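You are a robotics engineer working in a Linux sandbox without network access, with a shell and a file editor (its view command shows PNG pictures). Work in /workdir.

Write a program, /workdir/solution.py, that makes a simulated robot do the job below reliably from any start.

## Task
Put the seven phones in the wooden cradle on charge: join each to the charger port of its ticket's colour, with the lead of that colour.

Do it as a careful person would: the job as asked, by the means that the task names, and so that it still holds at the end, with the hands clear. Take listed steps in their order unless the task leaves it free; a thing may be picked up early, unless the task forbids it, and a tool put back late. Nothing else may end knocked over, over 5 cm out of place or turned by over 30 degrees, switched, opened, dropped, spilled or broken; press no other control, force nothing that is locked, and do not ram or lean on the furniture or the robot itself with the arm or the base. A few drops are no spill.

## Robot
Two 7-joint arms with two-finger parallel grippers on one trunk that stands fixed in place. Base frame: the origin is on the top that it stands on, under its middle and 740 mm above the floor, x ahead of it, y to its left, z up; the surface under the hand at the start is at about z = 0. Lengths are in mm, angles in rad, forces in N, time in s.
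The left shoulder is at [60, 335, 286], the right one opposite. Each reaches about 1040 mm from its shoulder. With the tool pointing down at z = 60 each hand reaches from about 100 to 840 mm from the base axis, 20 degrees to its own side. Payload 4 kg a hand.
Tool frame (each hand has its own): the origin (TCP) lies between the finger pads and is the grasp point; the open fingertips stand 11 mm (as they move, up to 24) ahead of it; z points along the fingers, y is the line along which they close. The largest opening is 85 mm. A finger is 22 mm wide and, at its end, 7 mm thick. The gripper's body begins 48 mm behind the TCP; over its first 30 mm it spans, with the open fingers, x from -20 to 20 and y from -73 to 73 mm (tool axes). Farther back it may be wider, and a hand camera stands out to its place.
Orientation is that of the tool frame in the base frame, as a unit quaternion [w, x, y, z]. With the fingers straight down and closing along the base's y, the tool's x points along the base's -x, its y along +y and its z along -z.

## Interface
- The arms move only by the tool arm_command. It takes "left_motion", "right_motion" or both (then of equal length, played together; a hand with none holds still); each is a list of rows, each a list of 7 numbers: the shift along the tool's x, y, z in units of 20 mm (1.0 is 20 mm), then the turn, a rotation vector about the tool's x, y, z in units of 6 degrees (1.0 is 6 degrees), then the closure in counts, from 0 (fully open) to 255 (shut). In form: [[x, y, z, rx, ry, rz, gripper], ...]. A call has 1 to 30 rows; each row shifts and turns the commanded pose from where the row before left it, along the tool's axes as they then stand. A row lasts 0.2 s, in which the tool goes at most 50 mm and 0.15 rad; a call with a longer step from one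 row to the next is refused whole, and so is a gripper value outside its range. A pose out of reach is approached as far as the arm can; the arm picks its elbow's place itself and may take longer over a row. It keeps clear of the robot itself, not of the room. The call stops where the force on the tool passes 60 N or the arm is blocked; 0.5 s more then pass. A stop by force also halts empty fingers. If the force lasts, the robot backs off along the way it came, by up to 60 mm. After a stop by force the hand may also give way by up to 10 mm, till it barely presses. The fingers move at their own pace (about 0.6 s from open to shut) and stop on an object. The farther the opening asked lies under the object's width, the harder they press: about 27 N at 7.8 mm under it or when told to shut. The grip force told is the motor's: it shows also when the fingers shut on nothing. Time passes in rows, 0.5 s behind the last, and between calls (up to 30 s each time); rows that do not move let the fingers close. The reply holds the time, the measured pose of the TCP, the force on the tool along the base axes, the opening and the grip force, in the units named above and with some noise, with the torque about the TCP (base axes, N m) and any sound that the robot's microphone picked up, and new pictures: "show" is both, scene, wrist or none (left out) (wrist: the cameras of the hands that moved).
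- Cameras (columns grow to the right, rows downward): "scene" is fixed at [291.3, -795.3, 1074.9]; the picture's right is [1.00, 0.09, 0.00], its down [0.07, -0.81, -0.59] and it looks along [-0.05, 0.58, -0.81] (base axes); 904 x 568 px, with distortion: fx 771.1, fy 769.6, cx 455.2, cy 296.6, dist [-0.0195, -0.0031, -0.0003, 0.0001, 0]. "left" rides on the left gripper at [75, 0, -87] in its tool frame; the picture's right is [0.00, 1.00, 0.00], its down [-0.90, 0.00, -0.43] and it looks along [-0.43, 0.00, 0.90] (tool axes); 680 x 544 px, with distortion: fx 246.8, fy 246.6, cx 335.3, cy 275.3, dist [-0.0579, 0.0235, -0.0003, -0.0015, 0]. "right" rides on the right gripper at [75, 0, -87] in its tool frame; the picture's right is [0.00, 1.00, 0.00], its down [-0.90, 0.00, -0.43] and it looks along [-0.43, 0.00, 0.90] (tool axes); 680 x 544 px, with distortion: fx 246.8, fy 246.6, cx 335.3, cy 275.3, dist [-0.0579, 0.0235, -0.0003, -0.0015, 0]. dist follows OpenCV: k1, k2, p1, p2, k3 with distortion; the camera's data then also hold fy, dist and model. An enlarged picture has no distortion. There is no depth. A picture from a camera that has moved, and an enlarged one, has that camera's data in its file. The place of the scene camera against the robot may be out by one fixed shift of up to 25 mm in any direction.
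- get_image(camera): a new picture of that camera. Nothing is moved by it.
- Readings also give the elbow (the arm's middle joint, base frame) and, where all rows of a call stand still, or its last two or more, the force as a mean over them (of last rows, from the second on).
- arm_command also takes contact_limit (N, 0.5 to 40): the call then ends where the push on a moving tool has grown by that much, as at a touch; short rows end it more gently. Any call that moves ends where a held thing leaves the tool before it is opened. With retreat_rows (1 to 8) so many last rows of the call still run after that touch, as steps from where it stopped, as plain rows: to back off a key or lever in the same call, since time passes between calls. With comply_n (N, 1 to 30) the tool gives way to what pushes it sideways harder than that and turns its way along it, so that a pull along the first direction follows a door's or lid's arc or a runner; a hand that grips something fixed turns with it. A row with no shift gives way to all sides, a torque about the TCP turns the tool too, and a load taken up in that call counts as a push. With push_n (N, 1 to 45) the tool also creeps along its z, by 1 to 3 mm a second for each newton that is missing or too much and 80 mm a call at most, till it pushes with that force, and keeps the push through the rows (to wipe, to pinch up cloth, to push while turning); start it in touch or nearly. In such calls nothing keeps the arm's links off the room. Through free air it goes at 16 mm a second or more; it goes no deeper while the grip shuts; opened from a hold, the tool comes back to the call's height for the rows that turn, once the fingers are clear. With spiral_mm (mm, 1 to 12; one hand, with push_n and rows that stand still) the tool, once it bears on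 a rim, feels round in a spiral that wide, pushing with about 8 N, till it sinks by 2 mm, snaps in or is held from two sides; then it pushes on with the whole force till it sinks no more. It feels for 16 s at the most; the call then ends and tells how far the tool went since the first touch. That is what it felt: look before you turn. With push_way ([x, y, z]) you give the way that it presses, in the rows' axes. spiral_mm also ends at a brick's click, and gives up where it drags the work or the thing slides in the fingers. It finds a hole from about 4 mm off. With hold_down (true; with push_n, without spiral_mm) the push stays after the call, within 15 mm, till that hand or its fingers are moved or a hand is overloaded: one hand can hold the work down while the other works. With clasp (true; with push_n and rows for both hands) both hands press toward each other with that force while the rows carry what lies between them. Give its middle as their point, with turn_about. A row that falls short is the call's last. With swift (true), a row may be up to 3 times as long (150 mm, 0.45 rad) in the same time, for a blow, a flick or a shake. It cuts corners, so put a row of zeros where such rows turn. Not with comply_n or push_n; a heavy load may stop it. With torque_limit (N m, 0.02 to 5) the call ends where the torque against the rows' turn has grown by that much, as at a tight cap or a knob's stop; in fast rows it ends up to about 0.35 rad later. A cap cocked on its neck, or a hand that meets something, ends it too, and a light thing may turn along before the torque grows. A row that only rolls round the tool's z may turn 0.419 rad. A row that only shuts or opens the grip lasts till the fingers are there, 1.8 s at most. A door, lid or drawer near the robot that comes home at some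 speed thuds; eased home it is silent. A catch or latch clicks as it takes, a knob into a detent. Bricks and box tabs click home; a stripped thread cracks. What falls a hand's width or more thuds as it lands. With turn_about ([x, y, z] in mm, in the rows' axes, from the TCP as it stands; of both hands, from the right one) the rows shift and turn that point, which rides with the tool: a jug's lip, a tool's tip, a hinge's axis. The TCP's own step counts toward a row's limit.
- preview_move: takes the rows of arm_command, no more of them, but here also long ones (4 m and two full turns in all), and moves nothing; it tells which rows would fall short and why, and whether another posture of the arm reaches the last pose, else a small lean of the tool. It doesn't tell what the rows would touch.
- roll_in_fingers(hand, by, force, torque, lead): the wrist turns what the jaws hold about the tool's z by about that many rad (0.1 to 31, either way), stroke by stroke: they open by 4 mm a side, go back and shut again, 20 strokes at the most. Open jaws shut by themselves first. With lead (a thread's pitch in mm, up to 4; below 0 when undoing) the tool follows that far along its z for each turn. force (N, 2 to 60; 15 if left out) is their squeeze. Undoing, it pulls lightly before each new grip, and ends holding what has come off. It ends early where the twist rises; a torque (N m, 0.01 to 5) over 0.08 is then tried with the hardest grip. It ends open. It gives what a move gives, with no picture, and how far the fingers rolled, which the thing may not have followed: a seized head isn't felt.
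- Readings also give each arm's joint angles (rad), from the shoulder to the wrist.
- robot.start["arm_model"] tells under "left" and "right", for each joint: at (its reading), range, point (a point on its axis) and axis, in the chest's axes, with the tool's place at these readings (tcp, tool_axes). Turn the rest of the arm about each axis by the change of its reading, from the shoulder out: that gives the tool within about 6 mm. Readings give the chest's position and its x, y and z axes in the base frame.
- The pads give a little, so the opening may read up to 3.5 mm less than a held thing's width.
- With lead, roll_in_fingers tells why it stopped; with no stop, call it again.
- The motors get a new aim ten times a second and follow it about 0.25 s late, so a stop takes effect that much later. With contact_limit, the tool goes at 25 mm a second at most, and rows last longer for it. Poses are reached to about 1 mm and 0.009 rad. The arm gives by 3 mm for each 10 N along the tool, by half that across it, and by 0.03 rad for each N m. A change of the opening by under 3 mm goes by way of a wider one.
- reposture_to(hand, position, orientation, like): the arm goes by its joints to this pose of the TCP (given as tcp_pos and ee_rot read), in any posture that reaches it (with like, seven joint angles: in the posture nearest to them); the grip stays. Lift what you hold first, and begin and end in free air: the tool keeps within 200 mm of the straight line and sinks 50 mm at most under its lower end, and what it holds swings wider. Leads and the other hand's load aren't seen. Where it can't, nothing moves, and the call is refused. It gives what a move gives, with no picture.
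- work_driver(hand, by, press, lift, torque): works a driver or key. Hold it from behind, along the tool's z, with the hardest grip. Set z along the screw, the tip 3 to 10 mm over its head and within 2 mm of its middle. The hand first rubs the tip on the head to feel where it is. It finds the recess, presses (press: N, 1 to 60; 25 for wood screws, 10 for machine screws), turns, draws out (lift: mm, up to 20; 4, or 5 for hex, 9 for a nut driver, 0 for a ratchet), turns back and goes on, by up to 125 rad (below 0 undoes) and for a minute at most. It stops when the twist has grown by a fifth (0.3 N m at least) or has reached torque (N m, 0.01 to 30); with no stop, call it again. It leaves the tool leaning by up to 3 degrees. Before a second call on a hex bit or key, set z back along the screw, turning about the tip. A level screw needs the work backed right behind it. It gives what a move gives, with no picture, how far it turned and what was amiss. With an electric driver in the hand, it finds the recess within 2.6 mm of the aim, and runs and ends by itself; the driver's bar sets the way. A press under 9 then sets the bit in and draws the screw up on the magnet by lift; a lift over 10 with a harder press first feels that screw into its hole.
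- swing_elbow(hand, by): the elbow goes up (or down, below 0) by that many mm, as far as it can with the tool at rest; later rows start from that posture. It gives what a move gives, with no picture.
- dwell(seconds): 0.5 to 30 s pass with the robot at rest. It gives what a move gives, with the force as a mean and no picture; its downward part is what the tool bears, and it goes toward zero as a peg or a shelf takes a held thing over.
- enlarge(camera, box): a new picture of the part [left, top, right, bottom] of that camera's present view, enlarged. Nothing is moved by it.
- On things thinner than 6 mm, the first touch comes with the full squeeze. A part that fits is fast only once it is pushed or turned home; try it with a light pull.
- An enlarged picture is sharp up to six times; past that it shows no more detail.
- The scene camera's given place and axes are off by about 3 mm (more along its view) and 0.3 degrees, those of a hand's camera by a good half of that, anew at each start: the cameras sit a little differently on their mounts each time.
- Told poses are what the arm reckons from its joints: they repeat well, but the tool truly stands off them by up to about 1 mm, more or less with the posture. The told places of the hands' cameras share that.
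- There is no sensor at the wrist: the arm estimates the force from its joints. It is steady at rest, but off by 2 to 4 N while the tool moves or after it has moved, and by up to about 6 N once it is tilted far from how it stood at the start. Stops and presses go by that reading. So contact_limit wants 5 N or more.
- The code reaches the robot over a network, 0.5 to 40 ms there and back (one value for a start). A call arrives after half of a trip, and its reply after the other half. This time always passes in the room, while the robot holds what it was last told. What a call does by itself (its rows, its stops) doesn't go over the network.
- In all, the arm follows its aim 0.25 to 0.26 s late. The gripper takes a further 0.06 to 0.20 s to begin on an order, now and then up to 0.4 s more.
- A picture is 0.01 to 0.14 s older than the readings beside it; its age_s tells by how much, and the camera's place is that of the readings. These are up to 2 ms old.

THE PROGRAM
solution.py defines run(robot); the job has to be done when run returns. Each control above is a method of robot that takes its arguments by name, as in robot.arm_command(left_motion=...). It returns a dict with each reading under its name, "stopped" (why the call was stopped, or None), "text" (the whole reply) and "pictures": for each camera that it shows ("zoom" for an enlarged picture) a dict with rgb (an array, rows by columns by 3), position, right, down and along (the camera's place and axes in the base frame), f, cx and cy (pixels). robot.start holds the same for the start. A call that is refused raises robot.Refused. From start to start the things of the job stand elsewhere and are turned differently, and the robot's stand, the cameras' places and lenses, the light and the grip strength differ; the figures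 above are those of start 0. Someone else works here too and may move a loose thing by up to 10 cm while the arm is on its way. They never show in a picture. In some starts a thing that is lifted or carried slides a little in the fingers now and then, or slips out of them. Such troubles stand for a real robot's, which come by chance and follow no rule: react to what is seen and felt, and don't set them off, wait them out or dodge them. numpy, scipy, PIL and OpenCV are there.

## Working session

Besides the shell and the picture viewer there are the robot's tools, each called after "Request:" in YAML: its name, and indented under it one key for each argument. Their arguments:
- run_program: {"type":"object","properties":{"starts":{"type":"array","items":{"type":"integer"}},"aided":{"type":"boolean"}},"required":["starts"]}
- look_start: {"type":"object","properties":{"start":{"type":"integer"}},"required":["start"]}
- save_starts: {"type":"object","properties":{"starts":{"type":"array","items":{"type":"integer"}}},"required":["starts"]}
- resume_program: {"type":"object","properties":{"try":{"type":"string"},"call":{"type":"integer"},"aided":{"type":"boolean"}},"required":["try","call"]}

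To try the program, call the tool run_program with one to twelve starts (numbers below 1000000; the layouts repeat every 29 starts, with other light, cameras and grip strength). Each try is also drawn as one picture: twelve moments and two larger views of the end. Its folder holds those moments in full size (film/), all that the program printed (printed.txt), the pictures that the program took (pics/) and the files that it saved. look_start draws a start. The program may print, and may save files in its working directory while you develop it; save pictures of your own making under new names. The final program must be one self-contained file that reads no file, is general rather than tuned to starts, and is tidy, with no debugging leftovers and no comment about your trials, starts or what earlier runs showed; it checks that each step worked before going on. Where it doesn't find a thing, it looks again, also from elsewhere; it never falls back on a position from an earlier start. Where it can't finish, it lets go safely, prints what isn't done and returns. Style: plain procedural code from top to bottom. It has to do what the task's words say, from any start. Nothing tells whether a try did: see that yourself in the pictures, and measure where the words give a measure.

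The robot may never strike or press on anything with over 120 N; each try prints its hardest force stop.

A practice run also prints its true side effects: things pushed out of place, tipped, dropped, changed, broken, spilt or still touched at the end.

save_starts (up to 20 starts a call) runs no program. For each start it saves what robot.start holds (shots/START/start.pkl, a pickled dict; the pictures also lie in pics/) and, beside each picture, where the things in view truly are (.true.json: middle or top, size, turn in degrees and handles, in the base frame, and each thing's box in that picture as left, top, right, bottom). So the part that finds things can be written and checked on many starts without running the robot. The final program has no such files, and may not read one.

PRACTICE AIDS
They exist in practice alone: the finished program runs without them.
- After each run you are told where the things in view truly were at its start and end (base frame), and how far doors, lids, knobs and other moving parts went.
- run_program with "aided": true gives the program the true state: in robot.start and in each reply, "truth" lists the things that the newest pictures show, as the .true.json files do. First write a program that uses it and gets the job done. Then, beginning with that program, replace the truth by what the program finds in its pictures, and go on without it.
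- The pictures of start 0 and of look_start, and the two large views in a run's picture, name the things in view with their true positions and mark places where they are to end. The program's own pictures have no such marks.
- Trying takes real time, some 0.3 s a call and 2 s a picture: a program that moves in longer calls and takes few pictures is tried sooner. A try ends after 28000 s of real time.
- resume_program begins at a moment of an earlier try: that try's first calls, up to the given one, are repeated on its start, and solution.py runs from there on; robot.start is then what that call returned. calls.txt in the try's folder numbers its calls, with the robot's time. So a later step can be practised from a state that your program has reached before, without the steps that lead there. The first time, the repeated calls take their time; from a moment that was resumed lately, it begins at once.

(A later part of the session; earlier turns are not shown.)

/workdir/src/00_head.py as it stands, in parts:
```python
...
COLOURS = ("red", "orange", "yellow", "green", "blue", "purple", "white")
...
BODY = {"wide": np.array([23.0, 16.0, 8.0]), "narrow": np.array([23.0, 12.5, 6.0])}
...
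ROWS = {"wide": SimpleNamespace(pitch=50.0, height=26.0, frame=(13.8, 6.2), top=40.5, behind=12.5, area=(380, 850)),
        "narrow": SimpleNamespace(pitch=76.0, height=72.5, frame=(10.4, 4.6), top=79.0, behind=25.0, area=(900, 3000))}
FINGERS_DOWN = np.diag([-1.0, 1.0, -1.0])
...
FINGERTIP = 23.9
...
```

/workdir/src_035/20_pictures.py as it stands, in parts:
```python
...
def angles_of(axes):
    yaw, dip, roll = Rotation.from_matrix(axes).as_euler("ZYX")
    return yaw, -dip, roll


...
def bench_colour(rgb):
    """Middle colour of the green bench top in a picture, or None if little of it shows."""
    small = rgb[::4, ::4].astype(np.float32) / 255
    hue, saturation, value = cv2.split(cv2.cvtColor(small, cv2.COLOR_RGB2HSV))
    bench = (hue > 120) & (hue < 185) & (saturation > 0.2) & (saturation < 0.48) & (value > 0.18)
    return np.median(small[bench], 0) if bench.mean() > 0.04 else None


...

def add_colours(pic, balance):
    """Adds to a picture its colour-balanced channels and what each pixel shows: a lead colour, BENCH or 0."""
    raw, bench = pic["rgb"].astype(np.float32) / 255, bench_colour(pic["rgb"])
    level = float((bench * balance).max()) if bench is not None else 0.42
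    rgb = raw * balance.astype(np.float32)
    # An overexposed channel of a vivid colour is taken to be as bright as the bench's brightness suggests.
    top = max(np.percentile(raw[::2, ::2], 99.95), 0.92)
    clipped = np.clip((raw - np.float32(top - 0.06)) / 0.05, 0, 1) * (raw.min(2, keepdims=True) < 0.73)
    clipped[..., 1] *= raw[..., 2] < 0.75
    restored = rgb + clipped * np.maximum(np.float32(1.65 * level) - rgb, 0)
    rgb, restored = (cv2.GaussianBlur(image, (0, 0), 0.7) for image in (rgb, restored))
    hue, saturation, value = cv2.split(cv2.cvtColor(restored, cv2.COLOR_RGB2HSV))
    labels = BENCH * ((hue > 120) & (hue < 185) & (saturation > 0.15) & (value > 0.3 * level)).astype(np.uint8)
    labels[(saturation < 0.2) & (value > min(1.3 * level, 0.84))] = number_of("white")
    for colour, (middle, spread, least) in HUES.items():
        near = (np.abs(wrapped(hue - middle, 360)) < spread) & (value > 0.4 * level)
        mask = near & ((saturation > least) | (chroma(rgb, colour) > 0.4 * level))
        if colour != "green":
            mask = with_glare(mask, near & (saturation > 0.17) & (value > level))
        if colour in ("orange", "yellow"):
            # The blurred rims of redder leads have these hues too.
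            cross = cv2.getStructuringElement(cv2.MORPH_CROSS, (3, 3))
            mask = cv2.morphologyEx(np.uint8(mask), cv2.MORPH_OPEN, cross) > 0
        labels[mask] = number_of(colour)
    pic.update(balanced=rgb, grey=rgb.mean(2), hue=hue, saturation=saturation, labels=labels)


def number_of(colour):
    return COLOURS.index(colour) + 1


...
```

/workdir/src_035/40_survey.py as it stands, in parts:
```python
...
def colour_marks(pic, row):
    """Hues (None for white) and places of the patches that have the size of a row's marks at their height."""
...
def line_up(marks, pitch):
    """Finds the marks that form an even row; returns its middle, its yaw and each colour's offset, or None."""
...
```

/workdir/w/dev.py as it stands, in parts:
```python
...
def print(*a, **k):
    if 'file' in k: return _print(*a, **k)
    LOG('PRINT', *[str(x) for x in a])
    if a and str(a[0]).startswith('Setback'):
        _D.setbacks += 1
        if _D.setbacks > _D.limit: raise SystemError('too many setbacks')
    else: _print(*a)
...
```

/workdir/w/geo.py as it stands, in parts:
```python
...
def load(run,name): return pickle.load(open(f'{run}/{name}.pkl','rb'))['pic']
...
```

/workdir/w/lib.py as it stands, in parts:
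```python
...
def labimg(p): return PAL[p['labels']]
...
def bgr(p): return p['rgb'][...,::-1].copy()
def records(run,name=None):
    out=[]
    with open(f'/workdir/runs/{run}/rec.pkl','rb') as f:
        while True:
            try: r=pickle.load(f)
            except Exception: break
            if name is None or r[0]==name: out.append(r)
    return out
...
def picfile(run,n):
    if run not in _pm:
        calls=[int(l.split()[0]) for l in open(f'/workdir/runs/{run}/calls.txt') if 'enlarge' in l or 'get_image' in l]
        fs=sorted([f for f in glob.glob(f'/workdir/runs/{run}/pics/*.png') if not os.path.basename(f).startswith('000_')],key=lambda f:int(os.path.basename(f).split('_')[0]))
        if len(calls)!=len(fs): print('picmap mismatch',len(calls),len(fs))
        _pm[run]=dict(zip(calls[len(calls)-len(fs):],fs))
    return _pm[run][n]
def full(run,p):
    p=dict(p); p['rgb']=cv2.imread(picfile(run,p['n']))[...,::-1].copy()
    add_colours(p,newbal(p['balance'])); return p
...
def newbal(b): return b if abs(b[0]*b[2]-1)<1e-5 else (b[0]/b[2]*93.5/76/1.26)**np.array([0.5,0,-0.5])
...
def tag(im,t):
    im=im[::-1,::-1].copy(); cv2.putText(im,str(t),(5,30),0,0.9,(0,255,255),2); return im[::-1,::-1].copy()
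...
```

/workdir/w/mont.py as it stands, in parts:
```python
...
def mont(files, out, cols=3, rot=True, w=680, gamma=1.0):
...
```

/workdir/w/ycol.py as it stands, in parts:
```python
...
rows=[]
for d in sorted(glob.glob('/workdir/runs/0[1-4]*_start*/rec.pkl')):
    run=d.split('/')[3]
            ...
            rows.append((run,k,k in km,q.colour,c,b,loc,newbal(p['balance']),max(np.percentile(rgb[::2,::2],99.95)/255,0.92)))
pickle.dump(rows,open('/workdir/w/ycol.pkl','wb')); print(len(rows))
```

View /workdir/w/m.png

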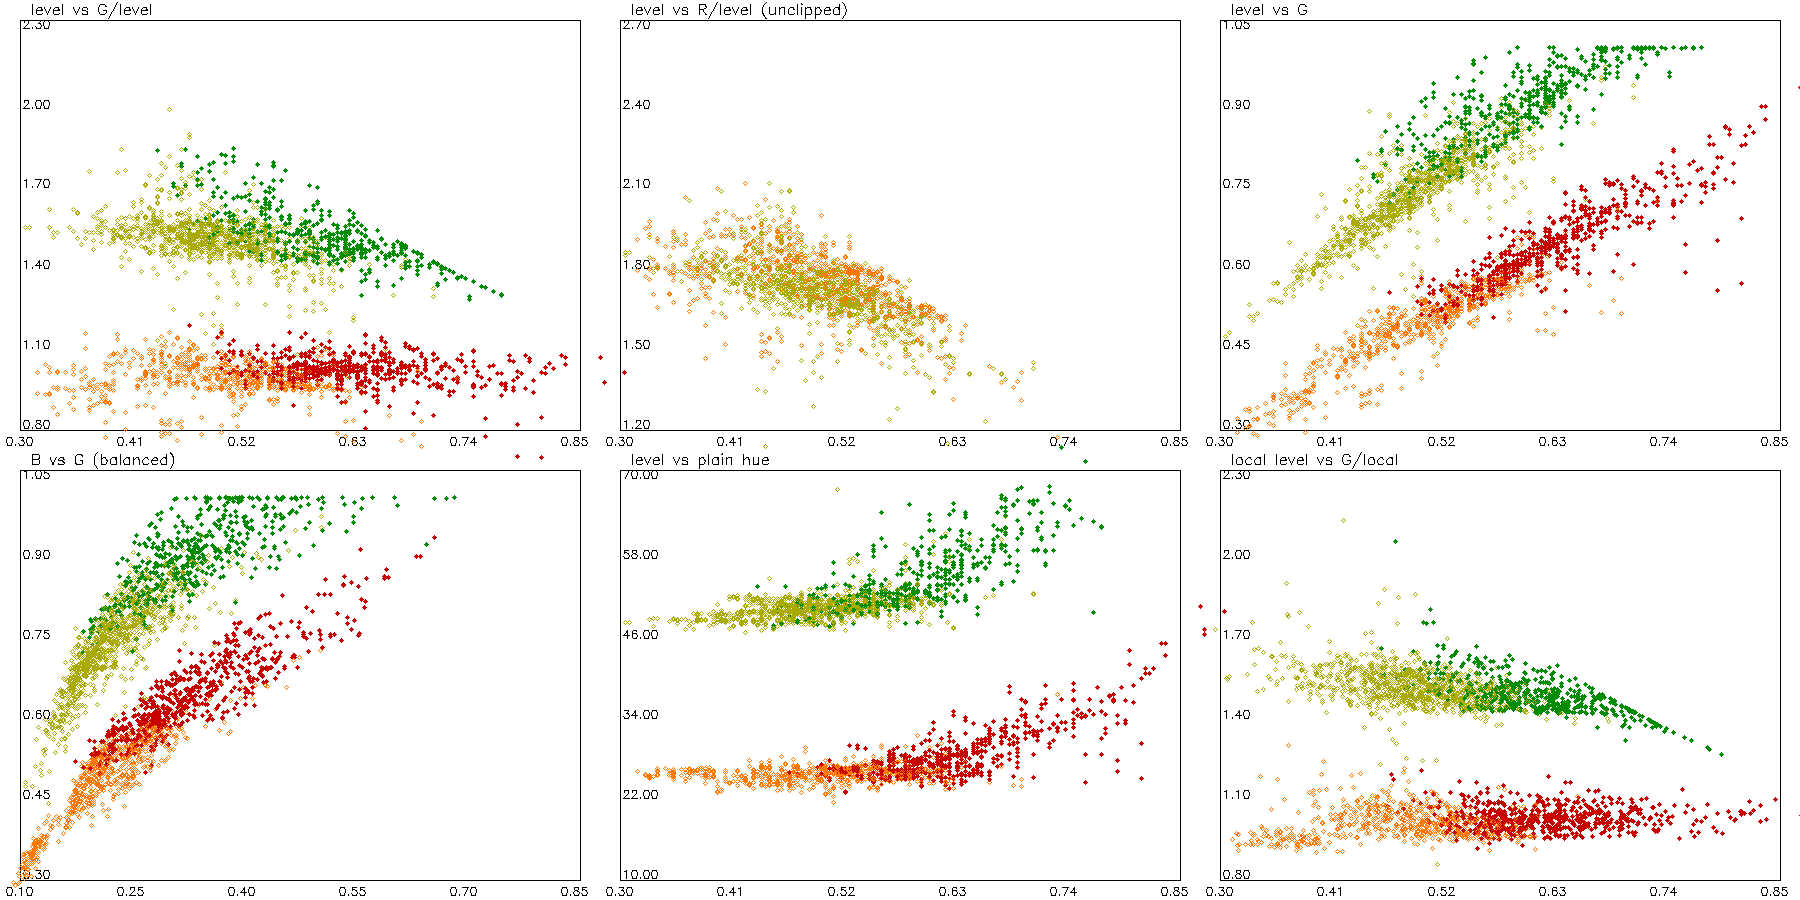

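```bash
cd /workdir && python3 - <<'E'
import pickle,numpy as np,cv2
rows=pickle.load(open('w/ycol.pkl','rb'))
for name,fn in [('k=%.2f'%k,(lambda k:lambda l:k*l)(k)) for k in (1.65,1.55,1.5,1.45,1.4,1.35,1.3)]:
    H={'yellow':[],'orange':[]}
    for run,n,ismap,colour,c,b,loc,bal,top in rows:
        level=(b*bal).max(); rgb=c*bal
        clipped=np.clip((c-(top-0.06))/0.05,0,1)*(c.min()<0.73); clipped[1]*=c[2]<0.75
        r=rgb+clipped*np.maximum(fn(level)-rgb,0)
        h,s,v=cv2.cvtColor(np.float32(r)[None,None],cv2.COLOR_RGB2HSV)[0,0]
        if c[0]>top-0.06 and 10<h<80: H[colour].append((round(float(h),1),run[9:],n))
    y,o=sorted(H['yellow']),sorted(H['orange'])
    print(name,'yellow low',[a[0] for a in y[:8]],'orange high',[a[0] for a in o[-8:]],y[0][1:],o[-1][1:])
E
```

```text
k=1.65 yellow low [41.1, 43.1, 43.2, 44.1, 44.3, 44.4, 45.2, 45.2] orange high [30.3, 30.3, 30.5, 31.2, 31.5, 31.5, 31.9, 32.7] ('194', 123) ('110', 443)
k=1.55 yellow low [44.7, 46.6, 46.7, 47.0, 47.1, 47.2, 47.2, 47.3] orange high [32.1, 32.5, 32.7, 33.0, 33.2, 33.3, 33.5, 33.7] ('194', 123) ('188', 429)
k=1.50 yellow low [46.6, 46.7, 46.8, 47.0, 47.1, 47.2, 47.3, 47.3] orange high [32.9, 33.0, 33.3, 33.6, 33.7, 34.0, 34.1, 34.7] ('112', 229) ('191', 362)
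k=1.45 yellow low [46.6, 46.7, 47.0, 47.1, 47.2, 47.3, 47.3, 47.3] orange high [33.5, 33.7, 34.1, 34.4, 34.6, 34.7, 34.7, 35.6] ('112', 229) ('191', 364)
k=1.40 yellow low [46.6, 46.7, 47.0, 47.1, 47.2, 47.3, 47.3, 47.3] orange high [34.7, 34.8, 34.9, 34.9, 34.9, 36.3, 36.8, 37.8] ('112', 229) ('191', 364)
k=1.35 yellow low [46.6, 46.7, 47.0, 47.1, 47.2, 47.3, 47.3, 47.3] orange high [35.7, 35.8, 35.8, 36.3, 36.3, 36.3, 37.5, 38.4] ('112', 229) ('191', 364)
k=1.30 yellow low [46.6, 46.7, 47.0, 47.1, 47.2, 47.3, 47.3, 47.3] orange high [36.9, 36.9, 37.0, 37.2, 37.5, 37.7, 38.4, 38.5] ('112', 229) ('192', 576)
```

```bash
cd /workdir && cat > w/kcmp.py <<'E'
from lib import *
src=open('/workdir/src/20_pictures.py').read()
i=src.index('def add_colours'); j=src.index('def number_of')
exec(src[i:j].replace('def add_colours','def add_new').replace('1.65 * level','1.45 * level'))
rows=pickle.load(open('/workdir/w/ycol.pkl','rb'))
runs=sorted({r[0] for r in rows if (r[5]*r[7]).max()>0.72})
print(runs)
res=[]
for run in runs:
    P={r[1]:r[4] for r in records(run,'pic')}
    for n,p in P.items():
        if n<28: continue
        rgb=cv2.imread(picfile(run,n))[...,::-1].copy(); b=bench_colour(rgb)
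        if b is None or b.max()<0.68: continue
        a=dict(p,rgb=rgb); add_colours(a,newbal(p['balance'])); c=dict(p,rgb=rgb); add_new(c,newbal(p['balance']))
        for k in range(1,8):
            ma,mc=a['labels']==k,c['labels']==k
            if max(ma.sum(),mc.sum())>400: res.append(((ma^mc).sum()/max(ma.sum(),mc.sum()),run,n,COLOURS[k-1],int(ma.sum()),int(mc.sum())))
res.sort(reverse=True)
for c in COLOURS: print(c,[(round(r[0],2),r[1][9:],r[2],r[4],r[5]) for r in res if r[3]==c][:7])
L=[]
for want in ('orange','red','green','yellow'):
  for r in [r for r in res if r[3]==want and r[5]<r[4]][:2]:
    run,n=r[1:3]; p={q[1]:q[4] for q in records(run,'pic')}[n]; a=full(run,p); c=dict(a); add_new(c,newbal(p['balance']))
    L+=[tag(bgr(a),f'{run[9:]} {n} {want}'),labimg(a),labimg(c)]
mont(L,'/workdir/w/m.png',6,w=310)
E
time python3 w/kcmp.py
```

```text
['019_start62', '025_start116', '025_start118', '026_start110', '026_start125', '026_start126', '026_start129', '026_start130', '032_start144', '032_start148', '032_start153', '032_start156', '032_start160', '041_start184', '041_start188', '041_start191', '041_start192', '041_start194']
red [(np.float64(1.0), '192', 564, 733, 0), (np.float64(0.24), '110', 281, 3792, 2868), (np.float64(0.13), '153', 272, 831, 727), (np.float64(0.11), '62', 751, 3889, 3443), (np.float64(0.08), '62', 286, 801, 738), (np.float64(0.08), '153', 79, 978, 902), (np.float64(0.07), '153', 215, 952, 888)]
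orange [(np.float64(1.0), '194', 214, 642, 0), (np.float64(1.0), '194', 155, 720, 0), (np.float64(1.0), '191', 98, 2408, 0), (np.float64(1.0), '160', 98, 813, 0), (np.float64(1.0), '153', 85, 695, 0), (np.float64(1.0), '130', 140, 448, 0), (np.float64(1.0), '110', 127, 528, 0)]
yellow [(np.float64(1.0), '118', 665, 0, 1958), (np.float64(0.79), '194', 105, 724, 3398), (np.float64(0.75), '194', 177, 831, 3273), (np.float64(0.72), '194', 232, 867, 3058), (np.float64(0.72), '194', 111, 973, 3377), (np.float64(0.71), '194', 198, 1655, 5632), (np.float64(0.7), '194', 319, 1112, 3737)]
green [(np.float64(0.72), '153', 374, 559, 157), (np.float64(0.71), '153', 490, 562, 162), (np.float64(0.33), '144', 440, 466, 310), (np.float64(0.32), '153', 213, 1320, 896), (np.float64(0.16), '110', 386, 585, 494), (np.float64(0.14), '153', 328, 1141, 977), (np.float64(0.14), '125', 390, 623, 535)]
blue [(np.float64(1.0), '194', 610, 5383, 2), (np.float64(1.0), '62', 898, 2678, 13), (np.float64(0.99), '116', 466, 2057, 12), (np.float64(0.98), '116', 538, 2415, 41), (np.float64(0.98), '194', 608, 4454, 88), (np.float64(0.92), '194', 472, 3334, 283), (np.float64(0.89), '192', 224, 2921, 310)]
purple [(np.float64(0.02), '144', 220, 809, 790), (np.float64(0.02), '110', 330, 763, 749), (np.float64(0.02), '110', 386, 821, 808), (np.float64(0.01), '144', 165, 808, 796), (np.float64(0.01), '110', 191, 760, 749), (np.float64(0.01), '144', 385, 830, 820), (np.float64(0.01), '125', 133, 3404, 3369)]
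white [(np.float64(0.17), '194', 230, 8198, 9794), (np.float64(0.16), '194', 175, 8114, 9695), (np.float64(0.14), '194', 103, 8435, 9794), (np.float64(0.14), '194', 536, 8442, 9774), (np.float64(0.13), '194', 287, 8351, 9579), (np.float64(0.12), '194', 121, 8827, 9954), (np.float64(0.1), '194', 349, 8693, 9637)]
real	8m9.977s
user	7m49.328s
sys	0m9.188s
```

View /workdir/w/m.png

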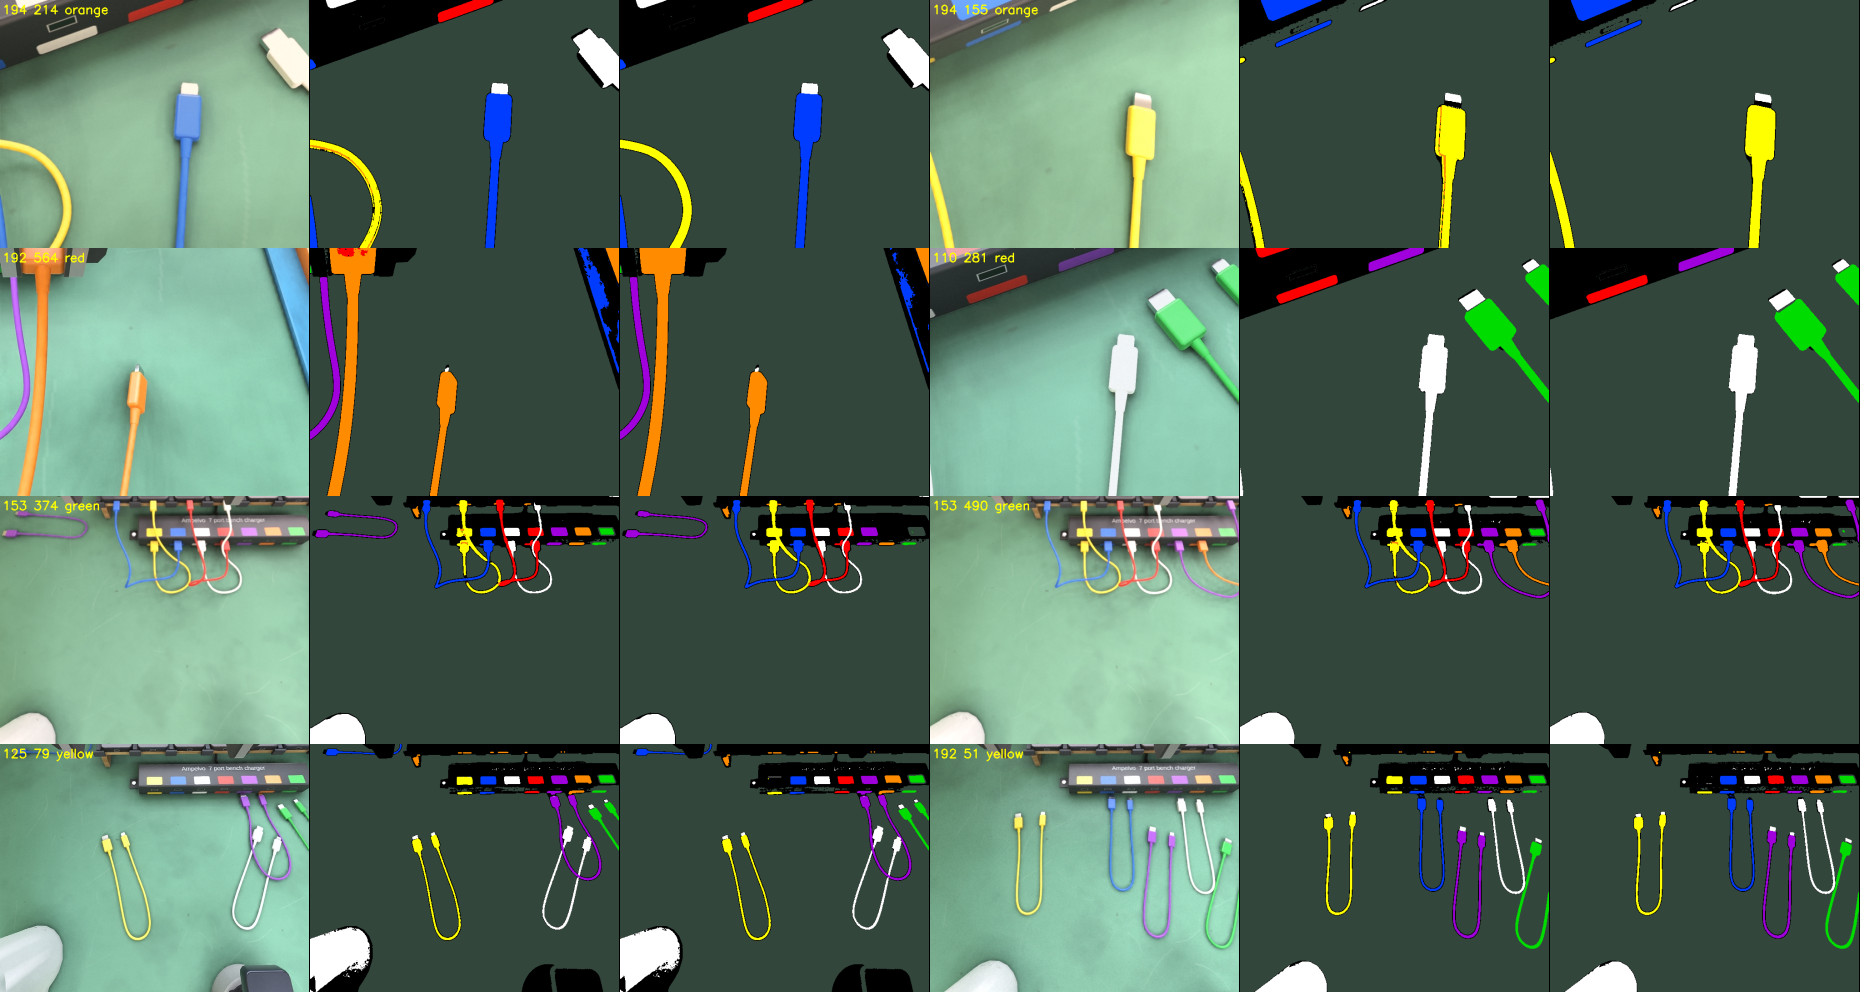

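```bash
cd /workdir && cat > w/surv.py <<'E'
from lib import *
src=open('/workdir/src/20_pictures.py').read()
i=src.index('def add_colours'); j=src.index('def number_of')
import re
F={}
for k in (1.65,1.45):
    exec(re.sub(r'1\.\d+ \* level\) - rgb',f'{k} * level) - rgb',src[i:j].replace('def add_colours','def _f'))); F[k]=_f
done=set(); bad=0
for d in sorted(glob.glob('/workdir/runs/0[1-4]*_start*/rec.pkl'))[::-1]:
    run=d.split('/')[3]
    if run[9:] in done or not os.path.exists(f'/workdir/runs/{run}/calls.txt'): continue
    calls=[int(l.split()[0]) for l in open(f'/workdir/runs/{run}/calls.txt') if 'get_image' in l and int(l.split()[0])<30]
    P={r[1]:r[4] for r in records(run,'pic') if r[1] in calls}
    if len(P)<2: continue
    done.add(run[9:]); out=[]
    for k,f in F.items():
        marks={kind:[] for kind in ROWS}
        for n in sorted(P)[:2]:
            p=dict(P[n],rgb=cv2.imread(picfile(run,n))[...,::-1].copy()); f(p,newbal(p['balance']))
            for kind,row in ROWS.items(): marks[kind]+=colour_marks(p,row)
        rows={kind:line_up(marks[kind],row.pitch) for kind,row in ROWS.items()}
        out.append(' '.join('-' if r is None else ''.join(c[0] for c in sorted(r[2],key=r[2].get)) for r in rows.values()))
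    if out!=['gopr'+'wby opgwryb']*2: print(run,len(P),out); bad+=1
print(len(done),bad)
E
time python3 w/surv.py | tail -20
```

```text
82 0
real	3m14.438s
user	2m45.395s
sys	0m30.539s
```

```bash
cd /workdir && sed -i 's/np.float32(1.65 \* level)/np.float32(1.45 * level)/' src/20_pictures.py && grep -n "1.45" src/20_pictures.py && cat > w/over.py <<'E'
from lib import *
tot=0
for d in sorted(glob.glob('/workdir/runs/0[2-4][0-9]_start*/rec.pkl')):
    run=d.split('/')[3]
    if int(run[:3])<25: continue
    R=records(run); lastseat=None
    for i,(name,n0,n1,a,g) in enumerate(R):
        if name!='plan_grip' or g is None: continue
        tot+=1
        job,hand,plugs,cl,spot=a
        if not hasattr(cl,'points'): print('no clutter',run,n1); continue
        ax=g.axes@FINGERS_DOWN
        al,be,h=((cl.points-g.position)@ax).T; h=h+FINGERTIP
        foreign=cl.numbers!=number_of(g.held.colour)
        m=(h>10)&(np.abs(al)<14)&(np.abs(be)<g.opening/2+7+3)
        if (m&foreign).sum()>=1:
            m&=foreign
            cols={COLOURS[k-1] for k in cl.numbers[m]}
            print(run[:3],run[9:],n1,g.held.colour,g.held.kind,g.held.width,'room %.1f'%g.room,'n',m.sum(),[(c,sum((c,k) in job.seated for k in BODY)) for c in cols],'beside %.0f..%.0f'%(be[m].min(),be[m].max()),'h %.0f..%.0f'%(h[m].min(),h[m].max()),'yaw %.0f'%np.degrees(angles_of(ax)[0]))
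print(tot)
E
python3 w/over.py
```

```text
82:    restored = rgb + clipped * np.maximum(np.float32(1.45 * level) - rgb, 0)Traceback (most recent call last):
  File "/workdir/w/over.py", line 10, in <module>
    job,hand,plugs,cl,spot=a
    ^^^^^^^^^^^^^^^^^^^^^^
ValueError: not enough values to unpack (expected 5, got 4)
```

```bash
cd /workdir && sed -i 's/job,hand,plugs,cl,spot=a/job,hand,plugs,cl=a[:4]/' w/over.py && python3 w/over.py
```

```text
031 136 452 orange narrow 12.5 room -0.6 n 4 [('purple', 2)] beside 16..20 h 40..42 yaw -26
032 153 529 green narrow 12.5 room 2.2 n 1 [('orange', 2)] beside 19..19 h 36..36 yaw -30
034 167 817 green narrow 12.5 room 0.0 n 9 [('purple', 2), ('orange', 2)] beside -18..18 h 21..37 yaw 43
041 189 512 green narrow 12.5 room 1.7 n 1 [('orange', 2)] beside 8..8 h 42..42 yaw -14
041 192 218 blue narrow 12.5 room -0.7 n 15 [('white', 0)] beside -18..-16 h 10..13 yaw -0
041 194 504 orange narrow 12.5 room -2.1 n 5 [('purple', 2)] beside 13..18 h 43..45 yaw -23
041 194 523 orange narrow 12.5 room -2.5 n 8 [('purple', 2)] beside 12..20 h 24..30 yaw -24
041 194 547 orange narrow 12.5 room -0.9 n 7 [('purple', 2)] beside 14..20 h 24..27 yaw -25
1261
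```

```bash
cd /workdir && python3 w/lg.py 041_start194 496 556 | cut -c1-200; python3 w/v.py 4 041s194:500,502,504,523,547
```

```text
#496 plug_in = True
#496 >work_on orange
#496 >finish_lead orange narrow
#504 seen = (<orange narrow [301.5 -259.3 3.2] ypr[-22.8 0.6 1.2] s0.65>)
#504 plan_grip = <[307.0 -261.6 24.7] ypr[22.8 -0. 0.] o19.5 held=<orange narrow w12.5 rFalse [6. -0. 21.7] ypr[0. -0. 0.]> room=-2.1 s-2.50>
#506 move right [308.2 -260.9 27.5] F [0.3 1.8 1.1] w 20.5 STOP limit
#508 PRINT Setback: the grip on the orange lead missed
#509 >work_on orange
#509 >finish_lead orange narrow
#516 guesses_on = (<orange narrow [302.1 -262.4 3.] ypr[-18. -0. 0.] s0.85>, <orange narrow [337.1 -164.4 3.] ypr[6. -0. 0.] s0.81>)
#523 seen = (<orange narrow [301.1 -261.7 3.5] ypr[-24.1 -0.4 -1.3] s0.91>)
#523 plan_grip = <[298.7 -262.2 24.7] ypr[24.1 -0. 0.] o19.5 held=<orange narrow w12.5 rTrue [-2. 0. 21.7] ypr[0. -0. 0.]> room=-2.4 s-1.09>
#529 seen = ()
#531 move right [300.1 -261.9 27.4] F [1.6 1.7 7.4] w 19.20
#532 PRINT Setback: the grip on the orange lead missed
#533 >work_on orange
#533 >finish_lead orange narrow
#540 guesses_on = (<orange narrow [301.1 -264.4 3.] ypr[-24. -0. 0.] s0.86>, <orange wide [337.1 -166.4 3.] ypr[0. -0. 0.] s0.81>)
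#547 seen = (<orange narrow [300.7 -263.2 2.9] ypr[-25.2 0.5 -3.7] s0.77>)
#547 plan_grip = <[298.3 -263.7 24.7] ypr[25.2 -0. 0.] o19.5 held=<orange narrow w12.5 rTrue [-2. 0. 21.7] ypr[0. -0. 0.]> room=-0.8 s-1.18>
#553 seen = ()
#555 move right [299.3 -263.2 26.2] F [-0.3 0.8 3.3] w 19.20
#556 picked w 12.50
```

View /workdir/w/m.png

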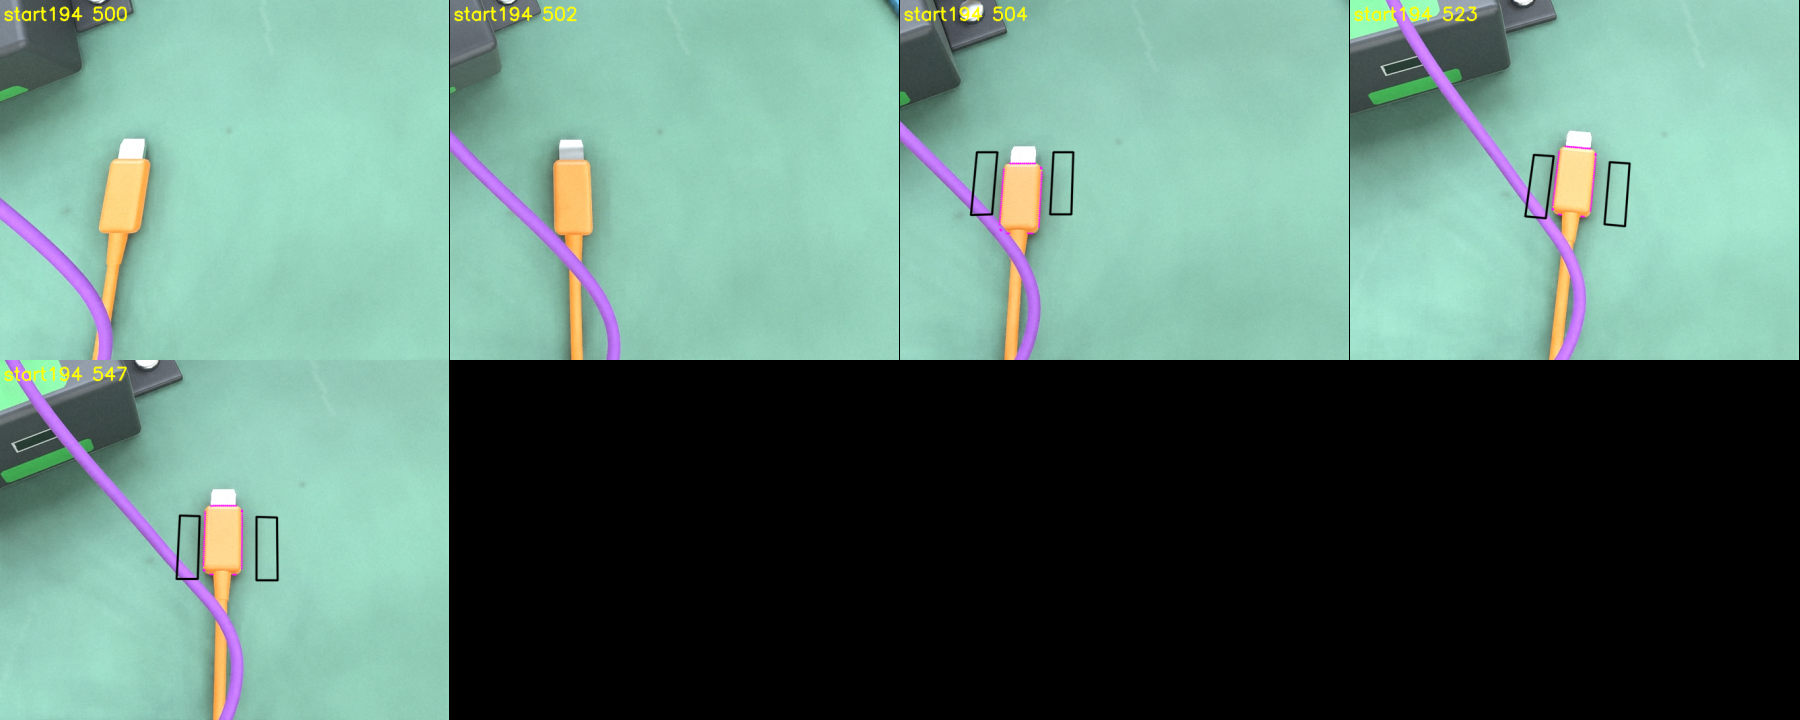

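```bash
cd /workdir && wc -l src/*.py && cat src/00_head.py src/50_plugs.py
```

```text
   56 src/00_head.py
  207 src/20_pictures.py
  145 src/30_robot.py
  149 src/40_survey.py
  118 src/45_bench.py
  126 src/50_plugs.py
  178 src/60_grasp.py
  162 src/70_insert.py
  218 src/90_run.py
 1359 total
"""Joins seven phones to the charger ports of their tickets' colours, each with the lead of that colour.

The hand cameras find the two rows of ports. The leads are then taken from left to right: leads that are in the way
are laid aside, the wide plug goes into the charger and the narrow one into the phone. At the end each plug is looked
at once more, and plugged in anew if it is not home.
"""
import itertools
from types import SimpleNamespace

import cv2
import numpy as np
from scipy.ndimage import gaussian_filter1d, label, maximum_filter, maximum_filter1d
from scipy.optimize import linear_sum_assignment
from scipy.spatial.transform import Rotation

COLOURS = ("red", "orange", "yellow", "green", "blue", "purple", "white")
# Middle hue, hue spread (degrees) and least saturation of each colour.
HUES = {"red": (-3, 16, 0.38), "orange": (27, 14, 0.42), "yellow": (57, 16, 0.4),
        "green": (124, 20, 0.46), "blue": (225, 17, 0.42), "purple": (277, 30, 0.3)}
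# The bench top's ratio of blue to red in a picture without a colour cast.
BENCH_BLUENESS = 1.26
BENCH = len(COLOURS) + 1

# Lengths are in mm. A plug has a coloured body (length, width, height) with a metal tip ahead of it.
BODY = {"wide": np.array([23.0, 16.0, 8.0]), "narrow": np.array([23.0, 12.5, 6.0])}
TIP = {"wide": 9.0, "narrow": 6.5}
ROUNDING = 1.6
# The opening that the fingers read with a cable pinched between them.
CABLE = 3.0
# A lead springs into a U; laid down gently, its narrow plug comes to lie this far to the right of the wide one.
SPREAD = 56.0
# The rows of ports: pitch, height, light frame (width, height), and the colour marks on top
# (height, distance behind the port, least and greatest area).
ROWS = {"wide": SimpleNamespace(pitch=50.0, height=26.0, frame=(13.8, 6.2), top=40.5, behind=12.5, area=(380, 850)),
        "narrow": SimpleNamespace(pitch=76.0, height=72.5, frame=(10.4, 4.6), top=79.0, behind=25.0, area=(900, 3000))}

FINGERS_DOWN = np.diag([-1.0, 1.0, -1.0])
SHOULDER = np.array([60.0, 335.0, 286.0])
REACH, WRIST = (250.0, 722.0), 305.0
FINGERTIP = 23.9
# The hand's bulk at some heights over the fingertips: ahead, behind, beside the opening, height.
GRIPPER = ((11, 11, 7, 0), (11, 11, 14, 10), (19, 19, 22, 38), (22, 22, 45, 66), (45, 100, 45, 110), (55, 55, 45, 300))
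CAMERA = np.array([75.0, 0.0, -87.5])
CLEAR_HEIGHT, HANG_HEIGHT = 138.0, 410.0
X, Y, Z = np.eye(3)
# So many steps are spent on one lead at the most.
STEPS = 24

# In the charger's frame (ahead of its face, left of its middle): the room between the walls, and the
# charger and the cradle as boxes (near side, half width, top).
ROOM = np.array([300.0, 555.0])
FURNITURE = ((0.0, 200.0, 41.0), (60.0, 285.0, 95.0))


class Setback(Exception):
    """A step did not work out."""


# ---------------------------------------------------------------- finding plugs

def body_outline(size):
    """Outline of a plug's rounded body, without the stretch where the cable leaves it."""
    inner = size / 2 - ROUNDING

    def outline(pic, centre, axes):
        eye, strokes = (pic["position"] - centre) @ axes, []
        for k, si, sj in itertools.product(range(3), (-1, 1), (-1, 1)):
            i, j = (k + 1) % 3, (k + 2) % 3
            if (si * eye[i] > inner[i]) != (sj * eye[j] > inner[j]):
                edge, middle = np.eye(3)[k], np.zeros(3)
                middle[[i, j]] = si * inner[i], sj * inner[j]
                side = np.cross(edge, middle - eye)
                side *= np.sign(side @ middle) / np.linalg.norm(side)
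                middle += ROUNDING * side
                strokes.append((middle - (inner[k] - 0.5) * edge, middle + (inner[k] - 0.5) * edge, side))
                strokes += strokes[-1:] * (k == 1)
        points, normals = stroke_outline(strokes, 0.7)(pic, centre, axes)
        pixels = project(pic, centre + points @ axes.T)
        tail = project(pic, centre - (size[0] / 2 + np.arange(1, 12))[:, None] * axes[:, 0])
        free = np.linalg.norm(pixels[:, None] - tail, axis=2).min(1) > 3.1 * pixels_per_mm(pic, centre)
        return points[free], normals[free]
    return outline


def plug_pattern(kind):
    """Points of a plug's middle plane, with weights: above zero where its colour must show, below where not."""
    half_length, half_width = BODY[kind][:2] / 2
    parts = [(np.linspace(-1, 1, 7) * (half_length - 2), np.linspace(-1, 1, 5) * (half_width - 1.5), 0.75),
             (-half_length - np.arange(2, 19, 2), [0], 0.25),
             (np.linspace(-1, 1, 5) * (half_length - 3), [-half_width - 2.5, half_width + 2.5], -0.35),
             (-half_length - np.array([3.5, 6, 9]), [-6, 6], -0.3),
             (half_length + TIP[kind] + np.array([4, 7]), [-3, 0, 3], -0.1),
             (half_length + np.array([2.5, 5]), [-half_width - 0.5, half_width + 0.5], -0.1)]
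    points = [list(itertools.product(xs, ys)) for xs, ys, _ in parts]
    weights = [np.full(len(p), part[2] / len(p)) for p, part in zip(points, parts)]
    return np.concatenate(points), np.concatenate(weights)


def plugs_in_mask(mask, points, colour):
    """Guesses at plugs in a level grid of points 1 mm apart, of which the mask tells those that have the colour."""
    thickness = cv2.distanceTransform(np.uint8(mask), cv2.DIST_L2, 5)
    count, blobs = cv2.connectedComponents(np.uint8(thickness > 4))
    yaws, image, guesses = np.radians(np.arange(-180, 180, 6)), mask.astype(np.float32), []
    turns = np.array([attitude(yaw)[:2, :2] for yaw in yaws])
    for blob in range(1, count):
        middles = np.argwhere(blobs == blob)
        if len(middles) > 900:
            continue
        for kind in BODY:
            pattern, weights = plug_pattern(kind)
            places = middles[:, None, None] + pattern @ turns.transpose(0, 2, 1)
            scores = sample(image, places[..., ::-1]) @ weights
            for _ in range(2):
                m, t = np.unravel_index(np.argmax(scores), scores.shape)
                guesses.append(SimpleNamespace(colour=colour, kind=kind, centre=points[tuple(middles[m])],
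                                               axes=attitude(yaws[t]), score=scores[m, t]))
                scores[np.linalg.norm(middles - middles[m], axis=1) < 9] = 0
    return guesses


def distinct(guesses, least):
    """The best guess at each place, best first."""
    kept = []
    for guess in sorted(guesses, key=lambda g: -g.score):
        apart = [np.any(np.abs((guess.centre - k.centre)[:2] @ k.axes[:2, :2]) > (20, 9)) for k in kept]
        if guess.score > least and all(apart):
            kept.append(guess)
    return kept


def fit_plug(pics, guess):
    """Fits both kinds of body near a guess and returns the plug that fits best."""
    views = [(pic, colour_strength(pic, guess.colour)) for pic in pics]
    fits = []
    for kind, roll in itertools.product(BODY, (0, -1.1, 1.1, np.pi / 2)):
        centre, axes, share = fit_shape(views, body_outline(BODY[kind]), guess.centre, guess.axes @ attitude(roll=roll),
                                        [3, 3, 4, 0.3, 0.2, 0.15], [3, 2, 1.2, 0.8, 0.6])
        fits.append(SimpleNamespace(colour=guess.colour, kind=kind, centre=centre, axes=axes,
                                    score=share - 0.06 * abs(roll)))
    return max(fits, key=lambda fit: fit.score)


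def patch(spot, reach, height):
    steps = np.arange(-reach, reach + 0.1)
    return grid(at_height(spot, height), X, Y, steps, steps)


def plugs_in_views(job, pics, colour, spot):
    """The loose plugs of a colour that close views of a spot show; one that stands on edge may need a margin."""
    for margin in (0, 1.5):
        guesses = []
        for height in (4, 9, 14, 20, 26, 32, 38, 45):
            points = patch(spot, 70, height)
            mask = np.all([labels_at(pic, points) == number_of(colour) for pic in pics], 0)
            guesses += plugs_in_mask(grown(mask, margin) & ~in_furniture(job, points), points, colour)
        plugs = distinct([fit_plug(pics, guess) for guess in distinct(guesses, 0.45)[:3]], 0.22)
        if plugs:
            break
    taken = [job.ports[key].centre - 12 * X for key in job.seated] + [job.ports[colour, "wide"].centre + (12, 0, 17)]
    return [plug for plug in plugs if all(np.linalg.norm(plug.centre - place) > 14 for place in taken)]


def clutter_in_views(pics, spot):
    """Balls that fill the cables and plugs round a spot: their centres, radii and colour numbers."""
    heights = np.arange(0.5, 90, 1.5)
    steps = np.arange(-66, 66.1, 1.5)
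    points = grid(at_height(spot, 0), X, Y, steps, steps)[:, :, None] + heights[:, None] * Z
    radii, numbers, crests = [], [], []
    for pic in pics:
        inside = sum(cv2.distanceTransform(np.uint8(pic["labels"] == n), cv2.DIST_L2, 5) for n in range(1, BENCH))
        pixels, scale = project(pic, points), pixels_per_mm(pic, spot)
        disc = cv2.getStructuringElement(cv2.MORPH_ELLIPSE, (2 * int(1.8 * scale) + 1,) * 2)
        crests.append(sample(cv2.dilate(inside, disc) - inside, pixels) < scale)
        radii.append(sample(inside, pixels) * ((points - pic["position"]) @ pic["along"]) / pic["f"])
        numbers.append(sample(pic["labels"], pixels, smooth=False))
    radius = np.min(radii, 0) * np.all(np.equal(numbers, numbers[0]), 0)
    chosen = (radius > 0.8) & (radius >= maximum_filter1d(radius, 11)) & ((np.sum(crests, 0) > 1) | (heights < 6))
    # Small clusters in the air come of chance overlaps; a cable just above the bench gives way down to it.
    clusters, _ = label(maximum_filter(chosen, 3))
    chosen &= (np.bincount(clusters[chosen], minlength=clusters.max() + 1)[clusters] > 14) | (heights < 10)
    points[..., 2] = np.where(heights < 6, np.minimum(heights, radius), heights)
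    return SimpleNamespace(points=points[chosen], radii=radius[chosen], numbers=numbers[0][chosen])
```

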